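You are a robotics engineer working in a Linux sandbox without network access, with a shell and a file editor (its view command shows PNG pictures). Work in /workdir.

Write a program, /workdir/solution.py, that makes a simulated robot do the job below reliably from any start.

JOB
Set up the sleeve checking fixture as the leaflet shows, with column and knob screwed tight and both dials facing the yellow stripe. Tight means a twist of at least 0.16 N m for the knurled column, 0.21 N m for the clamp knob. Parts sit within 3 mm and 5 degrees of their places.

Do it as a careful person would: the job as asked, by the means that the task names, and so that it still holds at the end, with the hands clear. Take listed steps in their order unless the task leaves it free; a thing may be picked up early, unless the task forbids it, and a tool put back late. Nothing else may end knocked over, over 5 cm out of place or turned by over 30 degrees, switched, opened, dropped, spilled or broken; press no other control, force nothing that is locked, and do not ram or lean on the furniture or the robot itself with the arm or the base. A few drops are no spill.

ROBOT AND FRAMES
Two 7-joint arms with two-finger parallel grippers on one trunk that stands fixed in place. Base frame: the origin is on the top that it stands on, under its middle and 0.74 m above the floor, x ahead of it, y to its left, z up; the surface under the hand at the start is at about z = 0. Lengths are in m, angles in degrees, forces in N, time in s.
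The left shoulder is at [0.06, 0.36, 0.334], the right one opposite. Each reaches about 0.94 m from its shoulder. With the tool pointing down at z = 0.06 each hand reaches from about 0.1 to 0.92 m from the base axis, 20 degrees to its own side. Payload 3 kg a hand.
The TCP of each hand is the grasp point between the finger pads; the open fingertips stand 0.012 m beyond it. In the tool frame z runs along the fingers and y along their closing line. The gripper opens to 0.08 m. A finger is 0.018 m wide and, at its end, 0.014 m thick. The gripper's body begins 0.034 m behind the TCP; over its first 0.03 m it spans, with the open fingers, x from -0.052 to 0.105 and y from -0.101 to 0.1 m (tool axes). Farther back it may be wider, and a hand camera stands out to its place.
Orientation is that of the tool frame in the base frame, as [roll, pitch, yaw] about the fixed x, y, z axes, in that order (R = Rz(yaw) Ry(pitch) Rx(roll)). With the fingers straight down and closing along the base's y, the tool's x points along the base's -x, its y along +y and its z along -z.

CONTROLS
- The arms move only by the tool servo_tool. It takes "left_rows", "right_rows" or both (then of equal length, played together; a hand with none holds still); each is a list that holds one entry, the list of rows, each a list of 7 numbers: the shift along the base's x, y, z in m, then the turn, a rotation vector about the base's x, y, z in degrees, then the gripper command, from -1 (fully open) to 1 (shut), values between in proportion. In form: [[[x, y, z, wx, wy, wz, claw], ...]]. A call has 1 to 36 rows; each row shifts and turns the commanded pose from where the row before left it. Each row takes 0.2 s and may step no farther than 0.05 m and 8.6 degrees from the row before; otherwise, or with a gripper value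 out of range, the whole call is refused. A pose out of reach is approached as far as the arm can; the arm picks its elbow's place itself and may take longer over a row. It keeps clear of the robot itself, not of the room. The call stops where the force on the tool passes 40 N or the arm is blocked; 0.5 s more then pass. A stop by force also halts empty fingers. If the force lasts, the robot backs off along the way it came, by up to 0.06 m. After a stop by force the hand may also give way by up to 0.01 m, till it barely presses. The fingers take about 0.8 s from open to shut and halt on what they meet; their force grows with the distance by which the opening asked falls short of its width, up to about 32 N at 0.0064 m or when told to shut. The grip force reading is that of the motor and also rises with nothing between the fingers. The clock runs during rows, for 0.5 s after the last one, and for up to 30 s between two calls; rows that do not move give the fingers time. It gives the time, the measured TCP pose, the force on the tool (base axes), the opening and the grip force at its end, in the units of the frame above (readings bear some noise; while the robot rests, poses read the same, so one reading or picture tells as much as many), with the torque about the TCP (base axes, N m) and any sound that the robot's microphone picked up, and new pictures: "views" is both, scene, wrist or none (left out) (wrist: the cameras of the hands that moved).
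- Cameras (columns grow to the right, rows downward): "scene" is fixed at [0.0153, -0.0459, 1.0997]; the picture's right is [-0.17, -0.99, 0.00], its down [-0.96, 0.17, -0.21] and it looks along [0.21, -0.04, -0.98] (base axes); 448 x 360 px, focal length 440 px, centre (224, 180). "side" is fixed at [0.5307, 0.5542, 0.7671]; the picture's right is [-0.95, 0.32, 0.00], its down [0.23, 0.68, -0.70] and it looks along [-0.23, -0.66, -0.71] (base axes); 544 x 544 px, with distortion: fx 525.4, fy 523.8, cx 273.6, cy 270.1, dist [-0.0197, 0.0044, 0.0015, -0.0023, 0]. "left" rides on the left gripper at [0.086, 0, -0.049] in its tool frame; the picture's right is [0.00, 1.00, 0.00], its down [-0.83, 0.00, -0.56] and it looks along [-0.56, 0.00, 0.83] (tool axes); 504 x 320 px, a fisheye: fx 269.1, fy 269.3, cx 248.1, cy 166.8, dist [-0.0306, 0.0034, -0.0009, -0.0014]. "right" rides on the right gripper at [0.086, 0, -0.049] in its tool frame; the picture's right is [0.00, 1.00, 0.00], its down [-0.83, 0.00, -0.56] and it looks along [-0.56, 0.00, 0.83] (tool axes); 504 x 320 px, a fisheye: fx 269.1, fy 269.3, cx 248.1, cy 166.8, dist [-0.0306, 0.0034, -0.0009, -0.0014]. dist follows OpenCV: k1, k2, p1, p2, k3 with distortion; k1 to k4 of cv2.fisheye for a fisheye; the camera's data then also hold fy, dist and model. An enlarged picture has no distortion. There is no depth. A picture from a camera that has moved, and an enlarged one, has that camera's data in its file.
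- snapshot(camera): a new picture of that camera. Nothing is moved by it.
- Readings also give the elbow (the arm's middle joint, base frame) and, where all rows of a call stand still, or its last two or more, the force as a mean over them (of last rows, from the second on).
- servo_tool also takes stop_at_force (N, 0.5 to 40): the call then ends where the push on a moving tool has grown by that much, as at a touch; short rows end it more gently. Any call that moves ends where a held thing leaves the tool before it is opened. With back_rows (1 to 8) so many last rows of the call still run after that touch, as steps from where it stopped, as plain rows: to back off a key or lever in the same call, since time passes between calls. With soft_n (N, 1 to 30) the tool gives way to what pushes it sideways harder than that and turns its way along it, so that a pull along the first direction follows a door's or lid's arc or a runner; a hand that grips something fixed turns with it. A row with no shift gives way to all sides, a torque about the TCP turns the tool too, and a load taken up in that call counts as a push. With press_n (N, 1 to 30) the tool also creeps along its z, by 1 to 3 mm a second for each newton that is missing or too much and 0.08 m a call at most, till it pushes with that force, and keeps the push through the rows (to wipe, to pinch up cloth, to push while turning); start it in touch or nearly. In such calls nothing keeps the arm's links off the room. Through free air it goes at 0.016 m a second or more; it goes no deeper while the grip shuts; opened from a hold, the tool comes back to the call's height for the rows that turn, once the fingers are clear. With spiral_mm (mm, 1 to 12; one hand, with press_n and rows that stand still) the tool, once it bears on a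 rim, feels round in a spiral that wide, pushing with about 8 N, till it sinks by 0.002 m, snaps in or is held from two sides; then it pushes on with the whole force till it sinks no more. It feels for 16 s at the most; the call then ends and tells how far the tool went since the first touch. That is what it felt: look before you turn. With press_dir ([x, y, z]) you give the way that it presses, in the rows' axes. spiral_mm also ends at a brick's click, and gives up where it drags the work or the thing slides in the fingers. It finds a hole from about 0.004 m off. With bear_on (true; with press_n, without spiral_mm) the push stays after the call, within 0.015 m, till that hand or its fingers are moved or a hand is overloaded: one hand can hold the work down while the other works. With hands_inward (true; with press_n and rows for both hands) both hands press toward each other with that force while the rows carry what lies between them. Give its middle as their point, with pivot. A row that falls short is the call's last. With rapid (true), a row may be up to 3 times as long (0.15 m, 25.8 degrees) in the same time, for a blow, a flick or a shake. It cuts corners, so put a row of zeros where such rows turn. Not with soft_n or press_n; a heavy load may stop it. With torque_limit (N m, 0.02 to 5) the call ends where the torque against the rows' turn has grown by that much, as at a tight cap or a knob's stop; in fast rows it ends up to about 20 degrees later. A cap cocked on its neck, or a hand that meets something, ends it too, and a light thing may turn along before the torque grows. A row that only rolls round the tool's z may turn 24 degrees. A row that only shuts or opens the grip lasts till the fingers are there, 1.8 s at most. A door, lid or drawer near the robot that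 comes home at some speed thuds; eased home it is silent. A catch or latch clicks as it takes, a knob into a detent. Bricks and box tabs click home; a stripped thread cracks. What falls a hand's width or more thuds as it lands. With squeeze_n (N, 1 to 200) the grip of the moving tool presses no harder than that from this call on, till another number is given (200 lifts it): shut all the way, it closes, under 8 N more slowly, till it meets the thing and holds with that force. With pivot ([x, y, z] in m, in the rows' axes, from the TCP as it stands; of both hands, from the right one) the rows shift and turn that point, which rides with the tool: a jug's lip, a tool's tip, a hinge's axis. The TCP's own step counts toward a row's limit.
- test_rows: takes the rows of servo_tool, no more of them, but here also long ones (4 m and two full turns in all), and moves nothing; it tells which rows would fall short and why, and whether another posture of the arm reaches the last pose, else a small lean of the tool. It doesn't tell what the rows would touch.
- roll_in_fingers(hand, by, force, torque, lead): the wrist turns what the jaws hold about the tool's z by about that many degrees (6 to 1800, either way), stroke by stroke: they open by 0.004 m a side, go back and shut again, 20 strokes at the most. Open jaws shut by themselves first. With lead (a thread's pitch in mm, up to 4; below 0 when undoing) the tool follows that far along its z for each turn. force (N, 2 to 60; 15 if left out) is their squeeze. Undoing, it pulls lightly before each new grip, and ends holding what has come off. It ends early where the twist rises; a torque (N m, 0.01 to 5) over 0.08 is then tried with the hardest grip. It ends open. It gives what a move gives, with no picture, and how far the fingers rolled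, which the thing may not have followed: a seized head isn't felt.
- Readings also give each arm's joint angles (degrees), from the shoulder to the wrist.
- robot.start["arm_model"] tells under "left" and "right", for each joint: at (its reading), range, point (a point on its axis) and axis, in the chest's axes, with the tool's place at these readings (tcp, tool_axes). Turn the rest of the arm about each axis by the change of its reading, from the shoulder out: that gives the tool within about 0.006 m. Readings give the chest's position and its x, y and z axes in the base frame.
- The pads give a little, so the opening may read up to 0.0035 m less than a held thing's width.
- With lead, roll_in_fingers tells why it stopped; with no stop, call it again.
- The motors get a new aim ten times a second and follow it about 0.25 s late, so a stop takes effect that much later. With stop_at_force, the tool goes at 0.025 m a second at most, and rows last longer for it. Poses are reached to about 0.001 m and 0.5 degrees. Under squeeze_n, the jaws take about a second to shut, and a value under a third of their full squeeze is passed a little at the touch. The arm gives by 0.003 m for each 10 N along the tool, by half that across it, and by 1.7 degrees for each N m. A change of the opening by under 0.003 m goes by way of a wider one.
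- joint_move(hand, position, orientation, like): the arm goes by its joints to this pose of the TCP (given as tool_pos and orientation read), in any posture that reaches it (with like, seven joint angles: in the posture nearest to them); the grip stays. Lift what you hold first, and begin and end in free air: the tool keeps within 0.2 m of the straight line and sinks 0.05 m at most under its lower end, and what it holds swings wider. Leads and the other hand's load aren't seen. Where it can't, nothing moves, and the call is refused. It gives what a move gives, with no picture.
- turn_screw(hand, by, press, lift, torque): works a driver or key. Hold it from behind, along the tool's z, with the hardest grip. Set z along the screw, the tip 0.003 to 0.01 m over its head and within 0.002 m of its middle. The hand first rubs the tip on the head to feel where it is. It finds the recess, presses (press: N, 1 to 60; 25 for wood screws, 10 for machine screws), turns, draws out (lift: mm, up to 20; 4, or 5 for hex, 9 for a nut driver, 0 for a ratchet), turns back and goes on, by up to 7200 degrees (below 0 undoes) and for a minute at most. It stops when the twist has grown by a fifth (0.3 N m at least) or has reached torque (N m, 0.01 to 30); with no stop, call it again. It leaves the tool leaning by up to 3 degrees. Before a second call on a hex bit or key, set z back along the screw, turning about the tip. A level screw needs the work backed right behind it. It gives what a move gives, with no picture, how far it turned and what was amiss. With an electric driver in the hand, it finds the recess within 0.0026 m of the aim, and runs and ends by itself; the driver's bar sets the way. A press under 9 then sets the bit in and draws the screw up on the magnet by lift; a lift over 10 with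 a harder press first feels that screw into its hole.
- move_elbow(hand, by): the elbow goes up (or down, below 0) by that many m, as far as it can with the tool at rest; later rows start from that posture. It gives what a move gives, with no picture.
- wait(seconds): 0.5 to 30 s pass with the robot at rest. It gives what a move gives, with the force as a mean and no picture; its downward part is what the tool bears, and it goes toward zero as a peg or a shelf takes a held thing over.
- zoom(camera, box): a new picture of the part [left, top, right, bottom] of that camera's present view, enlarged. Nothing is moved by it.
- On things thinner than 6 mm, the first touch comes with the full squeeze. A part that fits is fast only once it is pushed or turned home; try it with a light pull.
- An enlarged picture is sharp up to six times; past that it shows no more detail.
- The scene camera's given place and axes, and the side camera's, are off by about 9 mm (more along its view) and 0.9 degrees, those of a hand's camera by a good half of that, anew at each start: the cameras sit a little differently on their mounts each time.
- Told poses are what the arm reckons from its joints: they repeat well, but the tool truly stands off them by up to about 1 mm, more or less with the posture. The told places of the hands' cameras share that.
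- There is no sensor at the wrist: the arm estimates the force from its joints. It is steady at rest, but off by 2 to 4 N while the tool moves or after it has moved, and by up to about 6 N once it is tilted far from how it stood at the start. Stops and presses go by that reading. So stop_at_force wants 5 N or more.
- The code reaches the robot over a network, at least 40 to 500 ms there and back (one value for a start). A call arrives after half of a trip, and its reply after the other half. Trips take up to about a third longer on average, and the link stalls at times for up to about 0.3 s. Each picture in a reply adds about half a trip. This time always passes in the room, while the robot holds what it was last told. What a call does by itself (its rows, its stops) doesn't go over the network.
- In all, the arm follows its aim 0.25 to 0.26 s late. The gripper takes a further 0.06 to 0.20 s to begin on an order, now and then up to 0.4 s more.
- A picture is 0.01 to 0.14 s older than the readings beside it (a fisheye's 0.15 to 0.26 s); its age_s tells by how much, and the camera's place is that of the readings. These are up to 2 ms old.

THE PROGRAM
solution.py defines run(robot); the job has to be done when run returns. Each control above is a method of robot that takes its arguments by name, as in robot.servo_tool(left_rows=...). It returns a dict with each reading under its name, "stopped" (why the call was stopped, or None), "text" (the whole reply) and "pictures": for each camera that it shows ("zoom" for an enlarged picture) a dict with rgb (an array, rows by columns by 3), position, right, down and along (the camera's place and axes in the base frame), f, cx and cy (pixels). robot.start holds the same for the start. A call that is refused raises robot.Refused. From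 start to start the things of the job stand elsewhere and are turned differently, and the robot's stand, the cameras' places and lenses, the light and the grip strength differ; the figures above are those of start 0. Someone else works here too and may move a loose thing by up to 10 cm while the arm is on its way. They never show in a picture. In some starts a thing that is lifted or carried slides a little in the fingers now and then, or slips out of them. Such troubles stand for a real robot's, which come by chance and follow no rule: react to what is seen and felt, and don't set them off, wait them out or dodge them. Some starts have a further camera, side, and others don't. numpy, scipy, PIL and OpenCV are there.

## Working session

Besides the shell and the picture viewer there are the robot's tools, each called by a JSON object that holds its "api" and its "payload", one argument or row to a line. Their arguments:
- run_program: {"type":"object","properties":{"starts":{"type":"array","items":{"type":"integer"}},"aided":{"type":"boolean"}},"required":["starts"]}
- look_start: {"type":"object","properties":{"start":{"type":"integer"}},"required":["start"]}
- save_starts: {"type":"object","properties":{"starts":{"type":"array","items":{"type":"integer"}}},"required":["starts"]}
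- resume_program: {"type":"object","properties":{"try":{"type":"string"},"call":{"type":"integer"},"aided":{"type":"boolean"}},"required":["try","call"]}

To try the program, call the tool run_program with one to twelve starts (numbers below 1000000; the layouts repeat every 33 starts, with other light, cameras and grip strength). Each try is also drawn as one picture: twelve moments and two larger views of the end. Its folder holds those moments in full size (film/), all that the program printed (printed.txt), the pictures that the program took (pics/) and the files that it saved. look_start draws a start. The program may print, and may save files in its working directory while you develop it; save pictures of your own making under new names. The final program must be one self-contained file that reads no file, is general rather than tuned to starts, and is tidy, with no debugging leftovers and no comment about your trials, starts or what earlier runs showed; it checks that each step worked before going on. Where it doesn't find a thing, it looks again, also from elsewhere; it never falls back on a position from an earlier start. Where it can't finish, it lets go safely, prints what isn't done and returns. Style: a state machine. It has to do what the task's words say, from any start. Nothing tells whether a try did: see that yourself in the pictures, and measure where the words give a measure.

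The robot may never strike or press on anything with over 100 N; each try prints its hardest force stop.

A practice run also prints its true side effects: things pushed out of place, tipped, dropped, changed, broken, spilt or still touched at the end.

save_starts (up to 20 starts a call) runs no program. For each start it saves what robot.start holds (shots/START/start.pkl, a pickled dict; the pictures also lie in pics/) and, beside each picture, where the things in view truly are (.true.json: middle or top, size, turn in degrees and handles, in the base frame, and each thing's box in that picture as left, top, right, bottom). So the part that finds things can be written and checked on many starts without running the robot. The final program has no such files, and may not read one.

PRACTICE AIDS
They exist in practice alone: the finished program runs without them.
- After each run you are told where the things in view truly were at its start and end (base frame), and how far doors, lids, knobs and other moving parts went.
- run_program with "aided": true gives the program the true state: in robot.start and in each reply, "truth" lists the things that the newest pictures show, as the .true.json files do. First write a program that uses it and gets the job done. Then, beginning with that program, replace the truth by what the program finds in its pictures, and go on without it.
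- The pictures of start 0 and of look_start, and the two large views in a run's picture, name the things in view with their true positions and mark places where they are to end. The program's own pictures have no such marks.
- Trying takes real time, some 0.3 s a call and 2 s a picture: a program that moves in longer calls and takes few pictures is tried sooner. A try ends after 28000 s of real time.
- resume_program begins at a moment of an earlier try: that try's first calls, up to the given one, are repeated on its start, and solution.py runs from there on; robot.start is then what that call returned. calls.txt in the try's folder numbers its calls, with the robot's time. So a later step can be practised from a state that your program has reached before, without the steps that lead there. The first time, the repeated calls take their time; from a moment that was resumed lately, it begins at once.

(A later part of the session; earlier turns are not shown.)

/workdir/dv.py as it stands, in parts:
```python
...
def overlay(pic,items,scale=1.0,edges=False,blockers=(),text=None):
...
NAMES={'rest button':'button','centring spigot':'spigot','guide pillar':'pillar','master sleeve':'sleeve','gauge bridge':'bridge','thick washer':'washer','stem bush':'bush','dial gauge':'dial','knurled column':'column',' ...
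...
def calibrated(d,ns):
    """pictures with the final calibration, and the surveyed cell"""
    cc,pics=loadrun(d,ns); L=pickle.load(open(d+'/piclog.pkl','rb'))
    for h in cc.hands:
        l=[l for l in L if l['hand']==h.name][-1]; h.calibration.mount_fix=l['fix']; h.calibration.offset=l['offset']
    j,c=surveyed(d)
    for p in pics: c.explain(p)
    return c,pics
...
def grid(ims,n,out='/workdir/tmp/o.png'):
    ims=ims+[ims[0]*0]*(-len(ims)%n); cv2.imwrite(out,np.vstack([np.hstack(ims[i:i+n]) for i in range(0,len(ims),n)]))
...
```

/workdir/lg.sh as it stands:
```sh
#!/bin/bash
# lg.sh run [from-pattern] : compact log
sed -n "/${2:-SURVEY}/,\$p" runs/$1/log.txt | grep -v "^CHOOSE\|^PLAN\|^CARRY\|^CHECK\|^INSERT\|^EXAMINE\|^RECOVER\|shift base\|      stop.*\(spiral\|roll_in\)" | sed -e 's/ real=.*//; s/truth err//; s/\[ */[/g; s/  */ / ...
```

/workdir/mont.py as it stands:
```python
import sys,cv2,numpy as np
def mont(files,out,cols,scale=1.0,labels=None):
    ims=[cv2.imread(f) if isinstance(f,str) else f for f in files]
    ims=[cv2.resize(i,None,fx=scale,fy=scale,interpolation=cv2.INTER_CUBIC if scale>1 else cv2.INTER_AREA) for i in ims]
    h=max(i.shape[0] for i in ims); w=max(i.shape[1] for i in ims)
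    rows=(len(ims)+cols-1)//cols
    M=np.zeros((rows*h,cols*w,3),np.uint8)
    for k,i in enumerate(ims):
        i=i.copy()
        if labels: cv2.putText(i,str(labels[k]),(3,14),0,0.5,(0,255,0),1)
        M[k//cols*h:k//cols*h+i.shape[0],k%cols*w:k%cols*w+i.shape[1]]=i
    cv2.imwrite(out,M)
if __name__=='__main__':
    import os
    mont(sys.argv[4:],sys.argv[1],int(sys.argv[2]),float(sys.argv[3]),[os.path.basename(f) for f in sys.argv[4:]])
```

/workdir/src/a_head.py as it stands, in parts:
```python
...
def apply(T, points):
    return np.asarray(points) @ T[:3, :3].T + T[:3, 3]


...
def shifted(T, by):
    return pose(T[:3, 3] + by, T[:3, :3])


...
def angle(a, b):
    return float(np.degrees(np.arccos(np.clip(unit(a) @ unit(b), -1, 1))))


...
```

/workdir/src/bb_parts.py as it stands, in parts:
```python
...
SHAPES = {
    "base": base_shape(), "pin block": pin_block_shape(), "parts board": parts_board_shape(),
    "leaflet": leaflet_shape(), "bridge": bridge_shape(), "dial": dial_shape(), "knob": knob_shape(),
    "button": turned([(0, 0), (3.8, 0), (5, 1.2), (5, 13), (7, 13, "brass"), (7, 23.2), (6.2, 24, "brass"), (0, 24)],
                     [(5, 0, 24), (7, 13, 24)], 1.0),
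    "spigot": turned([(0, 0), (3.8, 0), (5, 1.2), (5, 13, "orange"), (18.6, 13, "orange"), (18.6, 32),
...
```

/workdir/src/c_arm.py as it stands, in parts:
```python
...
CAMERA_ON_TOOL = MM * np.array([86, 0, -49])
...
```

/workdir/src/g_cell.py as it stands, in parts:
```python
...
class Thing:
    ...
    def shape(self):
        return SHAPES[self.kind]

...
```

{"api": "run_program", "payload": {
  "starts": [77,79,81,84,86,88,89,90,92,96,97,98],
  "aided": true
}}

```text
start 77: the program ran to its end; ended at 2572 s after 1212 calls; force stops 0; side effects: none; picture: runs/035_start77/film.png
truly, at the start (base frame, m): rest button middle [0.383, 0.124, 0.007], turned 0.0 degrees; rest button middle [0.438, 0.142, 0.012], turned -57.0 degrees; rest button middle [0.295, 0.417, 0.012], turned 118.0 degrees; centring spigot middle [0.369, 0.409, 0.017], turned -57.0 degrees; guide pillar middle [0.31, 0.285, 0.05], turned -87.0 degrees; master sleeve middle [0.424, -0.053, 0.015], turned -162.0 degrees; gauge bridge middle [0.154, -0.073, 0.006], turned -85.0 degrees; thick washer middle [0.564, -0.353, 0.004], turned -149.0 degrees; stem bush middle [0.192, 0.089, 0.01], turned -79.0 degrees; dial gauge middle [0.219, -0.339, 0.011], turned 143.0 degrees; stem bush middle [0.232, -0.003, 0.01], turned 144.0 degrees; dial gauge middle [0.442, -0.169, 0.009], turned -16.0 degrees; knurled column middle [0.215, -0.16, 0.045], turned 51.0 degrees; clamp knob middle [0.334, -0.446, 0.018], turned -178.0 degrees; fixture leaflet middle [0.579, 0.035, 0.133], turned -89.0 degrees; gauge parts board middle [0.352, -0.343, 0.024], turned -86.0 degrees
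truly, at the end (base frame, m): rest button middle [0.354, -0.054, 0.021], turned 69.0 degrees; rest button middle [0.312, -0.03, 0.021], turned -87.0 degrees; rest button middle [0.354, -0.006, 0.021], turned -152.0 degrees; centring spigot middle [0.34, -0.03, 0.026], turned -71.0 degrees; guide pillar middle [0.34, -0.106, 0.053], turned -12.0 degrees; master sleeve middle [0.34, -0.03, 0.048], turned 77.0 degrees; gauge bridge middle [0.34, -0.03, 0.086], turned -90.0 degrees; thick washer middle [0.34, 0.046, 0.096], turned -90.0 degrees; stem bush middle [0.339, -0.003, 0.091], turned 145.0 degrees; dial gauge middle [0.34, -0.057, 0.11], turned -90.0 degrees; stem bush middle [0.34, -0.057, 0.091], turned 142.0 degrees; dial gauge middle [0.34, -0.003, 0.11], turned -90.0 degrees; knurled column middle [0.34, 0.046, 0.067], turned -54.0 degrees; clamp knob middle [0.34, 0.046, 0.11], turned 4.0 degrees
The fixture is set up.

start 79: the program ran to its end; ended at 1741 s after 917 calls; force stops 0; side effects: none; picture: runs/035_start79/film.png
truly, at the start (base frame, m): rest button middle [0.432, 0.173, 0.012], turned -163.0 degrees; rest button middle [0.156, 0.076, 0.012], turned -67.0 degrees; rest button middle [0.269, 0.071, 0.012], turned 70.0 degrees; centring spigot middle [0.42, 0.217, 0.019], turned 4.0 degrees; guide pillar middle [0.341, 0.39, 0.05], turned -85.0 degrees; master sleeve middle [0.398, -0.221, 0.023], turned -16.0 degrees; gauge bridge middle [0.198, -0.081, 0.006], turned -129.0 degrees; thick washer middle [0.447, 0.099, 0.004], turned -103.0 degrees; stem bush middle [0.483, 0.238, 0.01], turned 2.0 degrees; dial gauge middle [0.242, -0.238, 0.013], turned 29.0 degrees; stem bush middle [0.323, 0.456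, 0.01], turned 86.0 degrees; dial gauge middle [0.314, -0.165, 0.017], turned -71.0 degrees; knurled column middle [0.086, -0.222, 0.045], turned -63.0 degrees; clamp knob middle [0.397, -0.322, 0.018], turned -86.0 degrees; fixture leaflet middle [0.614, 0.07, 0.133], turned -90.0 degrees; pin block middle [0.34, 0.34, 0.01], turned -85.0 degrees
truly, at the end (base frame, m): rest button middle [0.354, 0.094, 0.021], turned 97.0 degrees; rest button middle [0.354, 0.046, 0.021], turned 173.0 degrees; rest button middle [0.312, 0.07, 0.021], turned 178.0 degrees; centring spigot middle [0.34, 0.07, 0.026], turned 173.0 degrees; guide pillar middle [0.34, -0.006, 0.053], turned -138.0 degrees; master sleeve middle [0.34, 0.071, 0.048], turned 150.0 degrees; gauge bridge middle [0.34, 0.07, 0.086], turned -90.0 degrees; thick washer middle [0.34, 0.146, 0.096], turned -151.0 degrees; stem bush middle [0.34, 0.097, 0.091], turned 105.0 degrees; dial gauge middle [0.34, 0.044, 0.11], turned -90.0 degrees; stem bush middle [0.34, 0.043, 0.091], turned -35.0 degrees; dial gauge middle [0.34, 0.096, 0.11], turned -90.0 degrees; knurled column middle [0.34, 0.146, 0.067], turned 72.0 degrees; clamp knob middle [0.34, 0.146, 0.11], turned 100.0 degrees
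The fixture is set up.

start 81: the program ran to its end; ended at 2060 s after 1055 calls; force stops 0; side effects: none; picture: runs/035_start81/film.png
truly, at the start (base frame, m): rest button middle [0.158, 0.202, 0.012], turned -37.0 degrees; rest button middle [0.159, 0.092, 0.012], turned 163.0 degrees; rest button middle [0.216, 0.502, 0.012], turned 121.0 degrees; centring spigot middle [0.415, 0.47, 0.019], turned -2.0 degrees; guide pillar middle [0.346, 0.389, 0.05], turned -94.0 degrees; master sleeve middle [0.331, -0.192, 0.023], turned 61.0 degrees; gauge bridge middle [0.203, -0.266, 0.012], turned -112.0 degrees; thick washer middle [0.429, -0.068, 0.004], turned 114.0 degrees; stem bush middle [0.503, 0.378, 0.01], turned -99.0 degrees; dial gauge middle [0.494, -0.209, 0.009], turned -3.0 degrees; stem bush middle [0.139, 0.142, 0.01], turned -147.0 degrees; dial gauge middle [0.333, -0.326, 0.017], turned 12.0 degrees; knurled column middle [0.202, 0.053, 0.045], turned 132.0 degrees; clamp knob middle [0.201, -0.424, 0.01], turned 172.0 degrees; fixture leaflet middle [0.604, 0.064, 0.133], turned -87.0 degrees; pin block middle [0.338, 0.339, 0.01], turned -94.0 degrees
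truly, at the end (base frame, m): rest button middle [0.354, 0.095, 0.021], turned -111.0 degrees; rest button middle [0.312, 0.07, 0.021], turned 59.0 degrees; rest button middle [0.354, 0.046, 0.021], turned 67.0 degrees; centring spigot middle [0.34, 0.07, 0.026], turned 98.0 degrees; guide pillar middle [0.34, -0.006, 0.053], turned -123.0 degrees; master sleeve middle [0.34, 0.069, 0.048], turned -14.0 degrees; gauge bridge middle [0.34, 0.07, 0.086], turned 90.0 degrees; thick washer middle [0.34, 0.146, 0.096], turned -143.0 degrees; stem bush middle [0.34, 0.044, 0.091], turned -175.0 degrees; dial gauge middle [0.34, 0.097, 0.11], turned -90.0 degrees; stem bush middle [0.34, 0.096, 0.091], turned 19.0 degrees; dial gauge middle [0.34, 0.044, 0.11], turned -90.0 degrees; knurled column middle [0.34, 0.146, 0.067], turned -32.0 degrees; clamp knob middle [0.34, 0.146, 0.11], turned -94.0 degrees
The fixture is set up.

start 84: the program ran to its end; ended at 2180 s after 1028 calls; force stops 0; side effects: none; picture: runs/035_start84/film.png
truly, at the start (base frame, m): rest button middle [0.215, 0.033, 0.012], turned 92.0 degrees; rest button middle [0.544, 0.352, 0.012], turned -113.0 degrees; rest button middle [0.454, 0.116, 0.012], turned 45.0 degrees; centring spigot middle [0.234, 0.196, 0.017], turned 177.0 degrees; guide pillar middle [0.358, 0.409, 0.05], turned -93.0 degrees; master sleeve middle [0.081, -0.093, 0.015], turned 54.0 degrees; gauge bridge middle [0.214, -0.311, 0.011], turned -90.0 degrees; thick washer middle [0.424, -0.388, 0.004], turned -53.0 degrees; stem bush middle [0.151, 0.283, 0.01], turned -92.0 degrees; dial gauge middle [0.368, -0.035, 0.031], turned -135.0 degrees; stem bush middle [0.426, 0.041, 0.01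], turned 102.0 degrees; dial gauge middle [0.44, -0.071, 0.009], turned 62.0 degrees; knurled column middle [0.333, -0.188, 0.053], turned -23.0 degrees; clamp knob middle [0.517, -0.242, 0.01], turned 134.0 degrees; fixture leaflet middle [0.603, 0.09, 0.133], turned -90.0 degrees; pin block middle [0.35, 0.359, 0.01], turned -93.0 degrees
truly, at the end (base frame, m): rest button middle [0.312, 0.07, 0.021], turned -177.0 degrees; rest button middle [0.354, 0.046, 0.021], turned 67.0 degrees; rest button middle [0.354, 0.094, 0.021], turned 75.0 degrees; centring spigot middle [0.34, 0.07, 0.026], turned -145.0 degrees; guide pillar middle [0.34, -0.006, 0.053], turned -167.0 degrees; master sleeve middle [0.34, 0.07, 0.048], turned -6.0 degrees; gauge bridge middle [0.34, 0.07, 0.086], turned 90.0 degrees; thick washer middle [0.339, 0.146, 0.096], turned 95.0 degrees; stem bush middle [0.339, 0.044, 0.091], turned -1.0 degrees; dial gauge middle [0.339, 0.044, 0.11], turned -90.0 degrees; stem bush middle [0.34, 0.096, 0.091], turned -7.0 degrees; dial gauge middle [0.34, 0.096, 0.11], turned -90.0 degrees; knurled column middle [0.34, 0.146, 0.067], turned -8.0 degrees; clamp knob middle [0.34, 0.146, 0.11], turned 156.0 degrees
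The fixture is set up.

start 86: the program ran to its end; ended at 2225 s after 1126 calls; force stops 0; side effects: none; picture: runs/035_start86/film.png
truly, at the start (base frame, m): rest button middle [0.236, 0.302, 0.012], turned 157.0 degrees; rest button middle [0.357, 0.194, 0.018], turned 66.0 degrees; rest button middle [0.138, 0.1, 0.012], turned -7.0 degrees; centring spigot middle [0.341, 0.492, 0.017], turned -159.0 degrees; guide pillar middle [0.381, 0.379, 0.05], turned -88.0 degrees; master sleeve middle [0.277, -0.167, 0.023], turned 51.0 degrees; gauge bridge middle [0.181, -0.04, 0.006], turned -29.0 degrees; thick washer middle [0.562, -0.218, 0.004], turned 62.0 degrees; stem bush middle [0.223, 0.176, 0.01], turned -142.0 degrees; dial gauge middle [0.182, -0.198, 0.025], turned -57.0 degrees; stem bush middle [0.236, 0.253, 0.01], turned 146.0 degrees; dial gauge middle [0.509, -0.165, 0.009], turned 73.0 degrees; knurled column middle [0.462, 0.045, 0.045], turned 107.0 degrees; clamp knob middle [0.608, -0.158, 0.01], turned 80.0 degrees; fixture leaflet middle [0.61, 0.112, 0.133], turned -91.0 degrees; pin block middle [0.378, 0.329, 0.01], turned -88.0 degrees
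truly, at the end (base frame, m): rest button middle [0.354, 0.046, 0.021], turned 146.0 degrees; rest button middle [0.312, 0.07, 0.021], turned 71.0 degrees; rest button middle [0.354, 0.094, 0.021], turned -178.0 degrees; centring spigot middle [0.34, 0.07, 0.026], turned 171.0 degrees; guide pillar middle [0.34, -0.006, 0.053], turned 62.0 degrees; master sleeve middle [0.341, 0.07, 0.048], turned 21.0 degrees; gauge bridge middle [0.34, 0.07, 0.086], turned 90.0 degrees; thick washer middle [0.34, 0.146, 0.096], turned 78.0 degrees; stem bush middle [0.34, 0.096, 0.091], turned -53.0 degrees; dial gauge middle [0.34, 0.096, 0.11], turned -90.0 degrees; stem bush middle [0.34, 0.043, 0.091], turned -67.0 degrees; dial gauge middle [0.34, 0.043, 0.11], turned -90.0 degrees; knurled column middle [0.34, 0.146, 0.067], turned 122.0 degrees; clamp knob middle [0.34, 0.146, 0.11], turned -14.0 degrees
The fixture is set up.

start 88: the program ran to its end; ended at 1798 s after 939 calls; force stops 0; side effects: none; picture: runs/035_start88/film.png
truly, at the start (base frame, m): rest button middle [0.128, 0.183, 0.012], turned 171.0 degrees; rest button middle [0.253, 0.243, 0.012], turned 2.0 degrees; centring spigot middle [0.392, 0.152, 0.017], turned -81.0 degrees; guide pillar middle [0.323, 0.432, 0.05], turned -98.0 degrees; master sleeve middle [0.109, 0.058, 0.015], turned -116.0 degrees; gauge bridge middle [0.211, -0.299, 0.018], turned 74.0 degrees; thick washer middle [0.167, -0.029, 0.004], turned -176.0 degrees; stem bush middle [0.396, 0.209, 0.01], turned -41.0 degrees; dial gauge middle [0.333, -0.356, 0.012], turned -150.0 degrees; stem bush middle [0.212, 0.244, 0.01], turned -139.0 degrees; dial gauge middle [0.311, -0.132, 0.017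], turned 11.0 degrees; knurled column middle [0.26, -0.05, 0.051], turned 103.0 degrees; clamp knob middle [0.328, -0.082, 0.014], turned 20.0 degrees; fixture leaflet middle [0.55, 0.052, 0.133], turned -91.0 degrees; gauge parts board middle [0.296, -0.216, 0.024], turned -89.0 degrees; pin block middle [0.312, 0.383, 0.01], turned -98.0 degrees
truly, at the end (base frame, m): rest button middle [0.304, 0.094, 0.021], turned -99.0 degrees; rest button middle [0.262, 0.07, 0.021], turned -10.0 degrees; rest button middle [0.304, 0.046, 0.021], turned 36.0 degrees; centring spigot middle [0.29, 0.07, 0.026], turned 120.0 degrees; guide pillar middle [0.29, -0.006, 0.053], turned 52.0 degrees; master sleeve middle [0.29, 0.07, 0.048], turned 124.0 degrees; gauge bridge middle [0.289, 0.07, 0.086], turned -90.0 degrees; thick washer middle [0.29, 0.146, 0.096], turned 153.0 degrees; stem bush middle [0.29, 0.096, 0.091], turned 35.0 degrees; dial gauge middle [0.289, 0.043, 0.11], turned -90.0 degrees; stem bush middle [0.289, 0.043, 0.091], turned -5.0 degrees; dial gauge middle [0.29, 0.096, 0.11], turned -90.0 degrees; knurled column middle [0.29, 0.146, 0.067], turned 73.0 degrees; clamp knob middle [0.29, 0.146, 0.11], turned 21.0 degrees
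The fixture is set up.

start 89: the program ran to its end; ended at 2260 s after 977 calls; force stops 0; side effects: none; picture: runs/035_start89/film.png
truly, at the start (base frame, m): rest button middle [0.521, 0.392, 0.012], turned 44.0 degrees; rest button middle [0.065, 0.189, 0.012], turned -128.0 degrees; rest button middle [0.105, 0.239, 0.012], turned 78.0 degrees; centring spigot middle [0.157, 0.12, 0.017], turned -6.0 degrees; guide pillar middle [0.345, 0.4, 0.05], turned -90.0 degrees; master sleeve middle [0.202, -0.362, 0.021], turned -147.0 degrees; gauge bridge middle [0.155, -0.05, 0.006], turned 76.0 degrees; thick washer middle [0.327, -0.294, 0.012], turned -95.0 degrees; stem bush middle [0.235, 0.193, 0.01], turned -97.0 degrees; dial gauge middle [0.424, -0.186, 0.015], turned -9.0 degrees; stem bush middle [0.233, 0.085, 0.01], turned 83.0 degrees; dial gauge middle [0.263, -0.163, 0.017], turned -48.0 degrees; knurled column middle [0.346, -0.39, 0.013], turned 6.0 degrees; clamp knob middle [0.45, -0.047, 0.01], turned 102.0 degrees; fixture leaflet middle [0.614, 0.07, 0.133], turned -90.0 degrees; pin block middle [0.34, 0.35, 0.01], turned -90.0 degrees
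truly, at the end (base frame, m): rest button middle [0.354, 0.045, 0.021], turned -106.0 degrees; rest button middle [0.354, 0.094, 0.021], turned 7.0 degrees; rest button middle [0.312, 0.07, 0.021], turned 152.0 degrees; centring spigot middle [0.34, 0.07, 0.026], turned 84.0 degrees; guide pillar middle [0.34, -0.006, 0.053], turned -14.0 degrees; master sleeve middle [0.341, 0.07, 0.048], turned 88.0 degrees; gauge bridge middle [0.34, 0.07, 0.086], turned -90.0 degrees; thick washer middle [0.34, 0.146, 0.096], turned 143.0 degrees; stem bush middle [0.34, 0.043, 0.091], turned 67.0 degrees; dial gauge middle [0.34, 0.043, 0.11], turned -90.0 degrees; stem bush middle [0.34, 0.096, 0.091], turned 154.0 degrees; dial gauge middle [0.34, 0.096, 0.11], turned -90.0 degrees; knurled column middle [0.34, 0.146, 0.067], turned 154.0 degrees; clamp knob middle [0.34, 0.146, 0.11], turned 0.0 degrees
The fixture is set up.

start 90: the program ran to its end; ended at 1886 s after 987 calls; force stops 1, the hardest at 40 N; side effects: none; picture: runs/035_start90/film.png
truly, at the start (base frame, m): rest button middle [0.505, 0.359, 0.012], turned 42.0 degrees; rest button middle [0.251, 0.046, 0.012], turned -70.0 degrees; rest button middle [0.485, 0.198, 0.012], turned -31.0 degrees; centring spigot middle [0.536, 0.307, 0.017], turned 53.0 degrees; guide pillar middle [0.345, 0.3, 0.05], turned -90.0 degrees; master sleeve middle [0.31, -0.535, 0.015], turned -108.0 degrees; gauge bridge middle [0.474, -0.354, 0.014], turned 75.0 degrees; thick washer middle [0.467, -0.344, 0.004], turned 54.0 degrees; stem bush middle [0.133, 0.139, 0.01], turned 32.0 degrees; dial gauge middle [0.458, -0.125, 0.009], turned 23.0 degrees; stem bush middle [0.446,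 0.058, 0.01], turned -1.0 degrees; dial gauge middle [0.152, -0.046, 0.009], turned -74.0 degrees; knurled column middle [0.232, -0.301, 0.053], turned 25.0 degrees; clamp knob middle [0.49, -0.112, 0.01], turned 87.0 degrees; fixture leaflet middle [0.614, -0.03, 0.133], turned -90.0 degrees; pin block middle [0.34, 0.25, 0.01], turned -90.0 degrees
truly, at the end (base frame, m): rest button middle [0.354, -0.054, 0.021], turned -142.0 degrees; rest button middle [0.312, -0.03, 0.021], turned 141.0 degrees; rest button middle [0.354, -0.006, 0.021], turned -61.0 degrees; centring spigot middle [0.34, -0.03, 0.026], turned -157.0 degrees; guide pillar middle [0.34, -0.106, 0.053], turned -150.0 degrees; master sleeve middle [0.34, -0.03, 0.048], turned -18.0 degrees; gauge bridge middle [0.339, -0.03, 0.086], turned 90.0 degrees; thick washer middle [0.34, 0.045, 0.096], turned -37.0 degrees; stem bush middle [0.339, -0.057, 0.091], turned -40.0 degrees; dial gauge middle [0.339, -0.057, 0.11], turned -90.0 degrees; stem bush middle [0.339, -0.003, 0.091], turned -86.0 degrees; dial gauge middle [0.339, -0.003, 0.11], turned -90.0 degrees; knurled column middle [0.34, 0.046, 0.067], turned -34.0 degrees; clamp knob middle [0.34, 0.046, 0.11], turned 77.0 degrees
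The fixture is set up.

start 92: the program ran to its end; ended at 2393 s after 1191 calls; force stops 0; side effects: none; picture: runs/035_start92/film.png
truly, at the start (base frame, m): rest button middle [0.379, 0.016, 0.012], turned -156.0 degrees; rest button middle [0.349, -0.137, 0.012], turned -140.0 degrees; rest button middle [0.381, -0.119, 0.012], turned -79.0 degrees; centring spigot middle [0.105, 0.035, 0.017], turned -133.0 degrees; guide pillar middle [0.293, 0.199, 0.05], turned -93.0 degrees; master sleeve middle [0.412, -0.57, 0.02], turned -79.0 degrees; gauge bridge middle [0.206, -0.073, 0.006], turned -97.0 degrees; thick washer middle [0.407, -0.178, 0.004], turned -21.0 degrees; stem bush middle [0.55, 0.143, 0.01], turned -168.0 degrees; dial gauge middle [0.187, -0.233, 0.009], turned 148.0 degrees; stem bush middle [0.41, 0.222, 0.01], turned 104.0 degrees; dial gauge middle [0.251, -0.519, 0.017], turned -76.0 degrees; knurled column middle [0.285, -0.294, 0.045], turned -54.0 degrees; clamp knob middle [0.345, -0.311, 0.015], turned 112.0 degrees; fixture leaflet middle [0.564, -0.13, 0.133], turned -90.0 degrees; gauge parts board middle [0.293, -0.454, 0.024], turned -77.0 degrees
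truly, at the end (base frame, m): rest button middle [0.304, -0.154, 0.021], turned -171.0 degrees; rest button middle [0.262, -0.13, 0.021], turned -155.0 degrees; rest button middle [0.304, -0.106, 0.021], turned 71.0 degrees; centring spigot middle [0.29, -0.13, 0.026], turned -177.0 degrees; guide pillar middle [0.29, -0.206, 0.053], turned 57.0 degrees; master sleeve middle [0.29, -0.13, 0.048], turned -15.0 degrees; gauge bridge middle [0.29, -0.13, 0.086], turned -90.0 degrees; thick washer middle [0.29, -0.053, 0.096], turned -69.0 degrees; stem bush middle [0.29, -0.157, 0.091], turned 11.0 degrees; dial gauge middle [-0.086, -0.193, 0.009], turned -40.0 degrees; stem bush middle [0.29, -0.104, 0.091], turned -29.0 degrees; dial gauge middle [0.29, -0.104, 0.11], turned 135.0 degrees; knurled column middle [0.29, -0.054, 0.067], turned 21.0 degrees; clamp knob middle [0.29, -0.054, 0.11], turned -34.0 degrees; gauge parts board middle [0.293, -0.454, 0.024], turned -77.0 degrees
Not done: dial (no dial was found).

start 96: the program ran to its end; ended at 1744 s after 908 calls; force stops 0; side effects: none; picture: runs/035_start96/film.png
truly, at the start (base frame, m): rest button middle [0.144, 0.093, 0.012], turned 107.0 degrees; rest button middle [0.445, 0.082, 0.012], turned -109.0 degrees; rest button middle [0.474, 0.266, 0.012], turned 158.0 degrees; centring spigot middle [0.517, 0.348, 0.017], turned -142.0 degrees; guide pillar middle [0.307, 0.389, 0.05], turned -97.0 degrees; master sleeve middle [0.454, -0.069, 0.015], turned 99.0 degrees; gauge bridge middle [0.159, -0.05, 0.006], turned 179.0 degrees; thick washer middle [0.105, -0.183, 0.004], turned 80.0 degrees; stem bush middle [0.439, 0.12, 0.01], turned -121.0 degrees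; dial gauge middle [0.38, -0.399, 0.009], turned 50.0 degrees; stem bush middle [0.197, 0.127, 0.01], turned 81.0 degrees; dial gauge middle [0.349, -0.249, 0.017], turned -157.0 degrees; knurled column middle [0.278, -0.393, 0.013], turned -1.0 degrees; clamp knob middle [0.169, -0.141, 0.01], turned 5.0 degrees; fixture leaflet middle [0.614, 0.07, 0.133], turned -90.0 degrees; gauge parts board middle [0.345, -0.225, 0.024], turned -90.0 degrees
truly, at the end (base frame, m): rest button middle [0.354, 0.094, 0.021], turned 138.0 degrees; rest button middle [0.312, 0.07, 0.021], turned -136.0 degrees; rest button middle [0.354, 0.046, 0.021], turned -93.0 degrees; centring spigot middle [0.34, 0.07, 0.026], turned 173.0 degrees; guide pillar middle [0.34, -0.006, 0.053], turned -36.0 degrees; master sleeve middle [0.339, 0.07, 0.048], turned 9.0 degrees; gauge bridge middle [0.34, 0.07, 0.086], turned 90.0 degrees; thick washer middle [0.339, 0.146, 0.096], turned 18.0 degrees; stem bush middle [0.34, 0.096, 0.091], turned -169.0 degrees; dial gauge middle [0.339, 0.044, 0.11], turned -90.0 degrees; stem bush middle [0.339, 0.044, 0.091], turned 142.0 degrees; dial gauge middle [0.339, 0.096, 0.11], turned -90.0 degrees; knurled column middle [0.34, 0.146, 0.067], turned 83.0 degrees; clamp knob middle [0.34, 0.146, 0.11], turned 132.0 degrees
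The fixture is set up.

start 97: the program ran to its end; ended at 2324 s after 1002 calls; force stops 0; side effects: none; picture: runs/035_start97/film.png
truly, at the start (base frame, m): rest button middle [0.481, -0.144, 0.012], turned -13.0 degrees; rest button middle [0.447, -0.168, 0.007], turned -11.0 degrees; rest button middle [0.504, 0.154, 0.012], turned 68.0 degrees; centring spigot middle [0.211, -0.152, 0.017], turned -28.0 degrees; guide pillar middle [0.345, 0.2, 0.05], turned -90.0 degrees; master sleeve middle [0.129, -0.226, 0.015], turned -111.0 degrees; gauge bridge middle [0.161, -0.583, 0.012], turned 117.0 degrees; thick washer middle [0.162, -0.425, 0.012], turned -101.0 degrees; stem bush middle [0.515, 0.192, 0.01], turned 4.0 degrees; dial gauge middle [0.291, -0.534, 0.017], turned 33.0 degrees; stem bush middle [0.204, 0.186, 0.01], turned 84.0 degrees; dial gauge middle [0.488, -0.249, 0.009], turned 18.0 degrees; knurled column middle [0.215, -0.212, 0.045], turned -180.0 degrees; clamp knob middle [0.612, -0.405, 0.01], turned -92.0 degrees; fixture leaflet middle [0.613, -0.088, 0.133], turned -90.0 degrees; gauge parts board middle [0.256, -0.428, 0.024], turned -89.0 degrees
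truly, at the end (base frame, m): rest button middle [0.312, -0.13, 0.021], turned 153.0 degrees; rest button middle [0.354, -0.154, 0.021], turned -155.0 degrees; rest button middle [0.354, -0.105, 0.021], turned 128.0 degrees; centring spigot middle [0.34, -0.13, 0.026], turned -118.0 degrees; guide pillar middle [0.34, -0.206, 0.053], turned 30.0 degrees; master sleeve middle [0.34, -0.13, 0.048], turned 129.0 degrees; gauge bridge middle [0.34, -0.13, 0.086], turned -90.0 degrees; thick washer middle [0.34, -0.054, 0.096], turned 66.0 degrees; stem bush middle [0.34, -0.156, 0.091], turned -42.0 degrees; dial gauge middle [0.34, -0.103, 0.11], turned -90.0 degrees; stem bush middle [0.34, -0.103, 0.091], turned 67.0 degrees; dial gauge middle [0.34, -0.157, 0.11], turned -90.0 degrees; knurled column middle [0.34, -0.054, 0.067], turned 76.0 degrees; clamp knob middle [0.34, -0.054, 0.11], turned -40.0 degrees
The fixture is set up.

start 98: the program ran to its end; ended at 2280 s after 1101 calls; force stops 0; side effects: none; picture: runs/035_start98/film.png
truly, at the start (base frame, m): rest button middle [0.208, 0.295, 0.007], turned -89.0 degrees; rest button middle [0.2, 0.152, 0.012], turned 104.0 degrees; rest button middle [0.166, -0.017, 0.012], turned 131.0 degrees; centring spigot middle [0.36, 0.374, 0.017], turned 168.0 degrees; guide pillar middle [0.331, 0.29, 0.05], turned -90.0 degrees; master sleeve middle [0.415, -0.164, 0.018], turned -38.0 degrees; gauge bridge middle [0.378, -0.497, 0.006], turned -18.0 degrees; thick washer middle [0.462, -0.317, 0.012], turned -7.0 degrees; stem bush middle [0.456, 0.174, 0.01], turned 6.0 degrees; dial gauge middle [0.18, -0.441, 0.016], turned -78.0 degrees; stem bush middle [0.433, -0.013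, 0.01], turned 98.0 degrees; dial gauge middle [0.275, -0.242, 0.025], turned 115.0 degrees; knurled column middle [0.211, 0.023, 0.045], turned 106.0 degrees; clamp knob middle [0.173, -0.359, 0.01], turned 38.0 degrees; fixture leaflet middle [0.603, -0.052, 0.133], turned -91.0 degrees; gauge parts board middle [0.345, -0.325, 0.024], turned -90.0 degrees
truly, at the end (base frame, m): rest button middle [0.354, -0.054, 0.021], turned -177.0 degrees; rest button middle [0.354, -0.006, 0.021], turned -77.0 degrees; rest button middle [0.312, -0.03, 0.021], turned 29.0 degrees; centring spigot middle [0.34, -0.03, 0.026], turned 3.0 degrees; guide pillar middle [0.34, -0.106, 0.053], turned 106.0 degrees; master sleeve middle [0.34, -0.03, 0.048], turned 63.0 degrees; gauge bridge middle [0.34, -0.03, 0.086], turned 90.0 degrees; thick washer middle [0.34, 0.046, 0.096], turned 59.0 degrees; stem bush middle [0.456, 0.174, 0.01], turned 6.0 degrees; dial gauge middle [0.54, -0.52, 0.016], turned -6.0 degrees; stem bush middle [0.433, -0.013, 0.01], turned 98.0 degrees; dial gauge middle [0.275, -0.242, 0.025], turned 115.0 degrees; knurled column middle [0.34, 0.046, 0.067], turned 121.0 degrees; clamp knob middle [0.14, -0.369, 0.01], turned 111.0 degrees
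Not done: knob, bush, bush, dial, dial (the knob could not be put in its place).
```

```bash
cd /workdir; for d in runs/035_*; do echo "== $d $(grep END $d/log.txt)"; grep -h "!!\|missed\|      stop" $d/log.txt | grep -v "spiral\|roll_in\|left the tool" | cut -c1-150; grep -h "    tighten" $d/log.txt | awk '{printf "%s ",$2}'; echo; done
```

```text
== runs/035_start77 END 1978
   !! TAKE the button slipped out of the fingers
   !! CARRY the bush has shifted too far in the fingers
0.22 0.28 
== runs/035_start79 END 1469
   !! TAKE the column slipped out of the fingers
0.31 0.26 
== runs/035_start81 END 1776
   !! TAKE the button slipped out of the fingers
   !! CARRY no free way for the right arm
   !! TAKE the bush slipped out of the fingers
   !! TAKE the bush slipped out of the fingers
0.42 0.46 
== runs/035_start84 END 1841
   !! CARRY the bridge has shifted too far in the fingers
0.33 0.39 
== runs/035_start86 END 1861
   !! CARRY the button slipped out of the fingers
   !! TAKE the button slipped out of the fingers
   !! TAKE the washer slipped out of the fingers
0.21 0.25 
== runs/035_start88 END 1525
   !! TAKE the right hand was held up: None
0.42 0.4 
== runs/035_start89 END 1806
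   !! CARRY the sleeve has shifted too far in the fingers
0.46 0.57 
== runs/035_start90 END 1654
   !! PLAN there is no way to grip the washer
   !! PLAN there is no way to grip the washer
   !! PLAN there is no way to grip the washer
   !! PLAN there is no way to grip the washer
   !! PLAN there is no way to grip the washer
0.42 0.51 
== runs/035_start92 END 1889
0.5 0.49 
== runs/035_start96 END 1489
0.5 0.65 
== runs/035_start97 END 1871
   !! CARRY the washer has shifted too far in the fingers
0.51 0.42 
== runs/035_start98 END 1808
   !! CARRY the washer slipped out of the fingers
    missed [-0.4  0.5 -1.4]
   !! PLAN there is no way to grip the knob
   !! PLAN there is no way to grip the knob
   !! PLAN there is no way to grip the knob
   !! PLAN there is no way to grip the knob
   !! PLAN there is no way to grip the knob
   !! PLAN there is no way to grip the knob
   !! PLAN there is no way to grip the knob
   !! PLAN there is no way to grip the knob
   !! PLAN there is no way to grip the knob
0.31 
```

```bash
cd /workdir && ./lg.sh 035_start92 "TAKE dial" | head -50
```

```text
TAKE dial t=1590
 plan left tilt 0.0 cost -0.2 open 7.0 to_seat False pad [44.7 -45.1 14.8] leave [0.5053 0.378 0.0184]
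 shift dial [0.3 0.2 0.2] 0.56 163
 closed 41.4 [-0.5 -0.7 1. ]
 hold dial [-1.2 -0.3 -0.4] [0.2 1.3 -0.8] 0.57 164 41.4
SET_DOWN dial t=1645
 examine dial 0.64 [0.25 -0.519 0.017] -> [0.25 -0.5189 0.0164] tilt 90 [165, 166] [165, 166] False | [-1. 0.1 -0.6] tilt 90 yaw -76.0
TAKE dial t=1677
 plan right tilt -48 cost 10.2 open 8.0 to_seat True pad [43.6 0. 49.3] leave [0.2948 -0.0978 0.1294]
 shift dial [0.3 -0.1 -0. ] 0.62 167
 closed 42.9 [0.2 2.7 -0.1]
 hold dial [-1.7 -0.1 0.4] [-0. -2.6 0. ] 0.58 168 42.9
 hold dial [-0.9 0.2 0.7] [-0. -1.7 0.1] 0.57 169 42.9
 shift bush [-0.1 -0.4 0.6] 0.54 169
 down 37.5 drop 0.0 True [0.4 -0. ] [-0.2 0.2 0.5]
 spiral -0.2 [-0.2 -2.2]
 hold dial [-3.1 -0.1 1. ] [0.1 -9.3 -0.2] 0.6 170 42.9
 seated dial [-0. -0.3 -0. ] 0.5 0.55 [0.83] [171] | [-3.4 -3.5 1.1] tilt 0 yaw 135.0
 examine dial 0.6 [0.501 0.36 0.009] -> [0.5018 0.3582 0.0077] tilt 90 [172, 173] [172, 173] False | [-0.2 0.2 -1.3] tilt 90 yaw 162.0
TAKE dial t=1746
 plan left tilt -36 cost 10.7 open 8.0 to_seat True pad [31.1 0. 61.6] leave [0.2973 -0.1639 0.1321]
 shift dial [0.1 0.3 0. ] 0.57 174
 closed 39.9 [0.1 -2.2 3.3]
 hold dial [-1.2 -0. 2.2] [0.2 -8.5 -0.4] 0.35 175 39.9
 hold dial [-0.6 -0. 0.3] [0.3 -0.6 -0.3] 0.4 176 39.9
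 shift bush [-0.5 0.2 0.3] 0.54 176
 down 27.1 drop 0.0 True [0.4 -0.5] [1. -3. 3.3]
 spiral 13.9 [2.9 -1. ]
 hold dial [-3.2 0.2 1.5] [0.1 -5.5 -0.1] 0.41 177 39.9
 seated dial [0. -0. 10.5] 0.1 0.07 [0.89] [178] | [-0.2 -50.1 13.9] tilt 0 yaw 135.0
 seated dial [0.1 -0.1 -2.1] 1.1 0.08 [1.68] [178, 179] | [-0.2 -50.1 13.9] tilt 0 yaw 135.0
 seated dial [0.2 -0.1 -1.9] 1.1 0.07 [2.45] [178, 179, 180] | [-0.2 -50.1 13.9] tilt 0 yaw 135.0
 examine dial 0.07 [0.29 -0.154 0.124] -> [0.2838 -0.1454 0.1428] tilt 13 [181, 182] [181, 182] False | [-6.2 -41.4 32.8] tilt 0 yaw 135.0
SEARCH dial t=1832
 candidate dial 0.31 [0.236 -0.119 0.035] | [-53.9 -14.8 -75.2] tilt 0 yaw 135.0
 examine dial 0.2 [0.236 -0.119 0.035] -> [0.2365 -0.1211 0.025 ] tilt 79 [217, 218] [217, 218] False | [-53.5 -17.1 -85. ] tilt 0 yaw 135.0
GIVE_UP dial t=2385
END 1889
```

```bash
cd /workdir && export PYTHONPATH=.:$PYTHONPATH OMP_NUM_THREADS=1 OPENBLAS_NUM_THREADS=1 && sed -n 68,140p dv.py; cat tmp/a6.py
```

```text
def show(d,ns,kind,T,out='/workdir/tmp/o.png',scale=1.0,refine=True,cols=True):
    c,pics=loadrun(d,ns); j,cc=state(d,ns[0]); bl=[s for t in cc.things if distance(t.middle,apply(T,SHAPES[kind].middle))>0.012 for s in t.solids()]
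    for p in pics: cc.explain(p)
    f=Fit(SHAPES[kind],shaken(T,SHAPES[kind]),pics,bl,samples=300)
    if refine: f.refine(2,1,.5)
    f.keep(1); print(kind,'edge',f.edge_scores(),'colour',f.colour_scores().round(2),f.middles(f.poses)[0].round(4),'tilt',round(angle(f.poses[0][:3,2],Z)))
    ims=[overlay(p,[(SHAPES[kind],f.as_seen(k)[0])],scale,edges=not cols,blockers=bl) for k,p in enumerate(pics)]
    rows=[np.hstack(ims)]+([np.hstack([cv2.resize(PAL[p.colours],None,fx=scale,fy=scale,interpolation=0) for p in pics])] if cols else [])
    cv2.imwrite(out,np.vstack(rows)); return f,pics

def surveyed(d):
    k=int(d.split('start')[1]); things,outline=pickle.load(open(d+'/things.pkl','rb')); j=Job(Stub(k)); c=j.cell; c.outline=outline
    c.things=[Thing(a,b,0.7) for a,b in things]; j.base=c.of_kind('base')[0]; c.seats=seats_on(j.base)
    for h in c.hands: h.readings[h.name+'_joint angles']=np.degrees(c.parking[h])
    return j,c

def calibrated(d,ns):
    """pictures with the final calibration, and the surveyed cell"""
    cc,pics=loadrun(d,ns); L=pickle.load(open(d+'/piclog.pkl','rb'))
    for h in cc.hands:
        l=[l for l in L if l['hand']==h.name][-1]; h.calibration.mount_fix=l['fix']; h.calibration.offset=l['offset']
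    j,c=surveyed(d)
    for p in pics: c.explain(p)
    return c,pics
def crop(p,P,r,size=250,items=(),edges=False,colours=False,blockers=()):
    im=cv2.resize(PAL[p.colours],None,fx=2,fy=2,interpolation=0) if colours else overlay(p,items,2.0,edges=edges,blockers=blockers)
    u=p.project(np.array(P))[0]*2; s=p.f*2/distance(p.eye,P)*r; h=size/2
    im=cv2.warpAffine(im,np.array([[h/s,0,h-u[0]*h/s],[0,h/s,h-u[1]*h/s]]),(size,size),flags=cv2.INTER_CUBIC); cv2.putText(im,str(p.n),(3,15),0,0.5,(0,255,255),1); return im
def grid(ims,n,out='/workdir/tmp/o.png'):
    ims=ims+[ims[0]*0]*(-len(ims)%n); cv2.imwrite(out,np.vstack([np.hstack(ims[i:i+n]) for i in range(0,len(ims),n)]))
def seeing(pics,P): return [p for p in pics if p.inside(p.project(np.array(P))[0],10)]

def topview(c,P,r=0.16,size=330,extra=(),text=''):
    t=np.linspace(r,-r,size); G=np.stack(np.meshgrid(P[0]+t,P[1]+t,indexing='ij'),-1); im=np.zeros((size,size,3),np.uint8)+np.uint8([60,110,160]); H=np.zeros((size,size))
    def px(W): return np.column_stack([(r-(W[:,1]-P[1]))/(2*r)*size,(r-(W[:,0]-P[0]))/(2*r)*size]).astype(np.int32)
    items=[(s,(200,200,200)) for s in c.fixed[1:]]+[(s,{'base':(60,60,60),'leaflet':(200,230,230),'pin block':(170,170,170),'parts board':(150,150,150)}.get(x.kind,(0,160,0) if x.fitted else (0,220,255))) for x in c.things for s in x.solids()]
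    for s,col in sorted(items,key=lambda v:v[0].skin(1)[:,2].max()):
        W=s.skin(max(s.half.max()/6,0.003)); W=W[W[:,2]>-0.002]
        if len(W)>2: h=cv2.convexHull(px(W)); cv2.fillPoly(im,[h],col); cv2.polylines(im,[h],True,(0,0,0))
    for s in extra: cv2.polylines(im,[cv2.convexHull(px(s.skin(0.01)))],True,(255,0,255))
    cv2.circle(im,(size//2,size//2),3,(0,0,255),-1); cv2.putText(im,text,(3,15),0,0.5,(255,0,0),2); return im
def built(j,c,upto):
    """fills the seats before the first one of this kind with the nearest parts"""
    for s in c.seats:
        if s.kind==upto: break
        m=[t for t in c.loose_parts() if t.kind==s.kind]
        t=m[0] if m else Thing(s.kind,s.pose)
        if not m: c.things.append(t)
        t.pose=s.pose; t.fitted=True; s.filled_by=t
def why(c,t):
    src=taking_site(c,t); room=[f for f in GRIPS[t.kind] if src.has_room(f).any()]
    reach=[(f,h) for f in room for h in c.hands if np.isfinite(src.reach(h,f,c.obstacles(h,but=[t]))).any()]
    ok=sorted({(round(f[0].width*1e3),f[0].tilt,h.name[0]) for f,h in reach if any(np.isfinite(src.best_way(g,src.reach(h,f,None))[0]) for g in f)})
    return f"room {sorted({(round(f[0].width*1e3),f[0].tilt) for f in room})} reach {len(reach)} ok {ok}"
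from dv import *
import sys
d=sys.argv[1]; L=pickle.load(open(d+'/piclog.pkl','rb'))
ns=[i for i,l in enumerate(L) if any(t[3] for t in l['things']) and (len(sys.argv)<3 or any(t[3] and t[0] in sys.argv[2:] for t in l['things']))]
c,pics=calibrated(d,ns)
for p in pics:
    l=L[p.n]; j,cc=state(d,p.n); h=[h for h in cc.hands if h.name==p.hand][0]; h.readings.update(l['readings']); h.calibration=p.calibration
    h.drift=p.told[:3,3]+h.calibration.offset-apply(h.tool,CAMERA_ON_TOOL)
    k=[i for i,t in enumerate(l['things']) if t[3]][0]; h.held=cc.things[k]
    first=p.n
    while first-1 in ns: first-=1
    h.hold=L[first]['hold']
    seen_hold(h,p,cc.solids())
```

```bash
cd /workdir && export PYTHONPATH=.:$PYTHONPATH OMP_NUM_THREADS=1 OPENBLAS_NUM_THREADS=1 && cat > tmp/hv.py <<'E'
# hv.py RUN n n n : pictures with the held part as believed after the picture
from dv import *
d='runs/'+sys.argv[1]; ns=[int(a) for a in sys.argv[2:]]; L=pickle.load(open(d+'/piclog.pkl','rb'))
c,pics=calibrated(d,ns); ims=[]
for p in pics:
    l=L[p.n]; held=[t for t in l['things'] if t[3]]; items=[]
    if held:
        tool=shifted(p.tool,p.told[:3,3]+p.calibration.offset-apply(p.tool,CAMERA_ON_TOOL)); items=[(SHAPES[held[0][0]],tool@L[p.n+1]['hold'])]
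    im=overlay(p,items,480/p.rgb.shape[0]); cv2.putText(im,str(p.n),(3,15),0,0.5,(0,255,255),1); ims.append(im[:480,:480])
    print(p.n,[(t['centre'],t['tilt'],t['yaw']) for t in l['truth'] if held and NAMES.get(t['name'])==held[0][0]], held and apply(items[0][1],items[0][0].middle).round(4), held and round(angle(items[0][1][:3,2],Z),1))
grid(ims,min(len(ims),4))
E
python3 tmp/hv.py 035_start92 174 175 176 177
```

```text
174 [] [] []
175 [([0.29, -0.154, 0.18], 5, -135.0), ([0.29, -0.104, 0.11], 0, 135.0)] [ 0.2876 -0.1539  0.1797] 8.8
176 [([0.293, -0.157, 0.153], 10, -134.0), ([0.29, -0.104, 0.11], 0, 135.0)] [ 0.2897 -0.1557  0.1531] 0.6
177 [([0.297, -0.158, 0.124], 16, -134.0), ([0.29, -0.104, 0.11], 0, 135.0)] [ 0.2898 -0.1541  0.1239] 6.1
```

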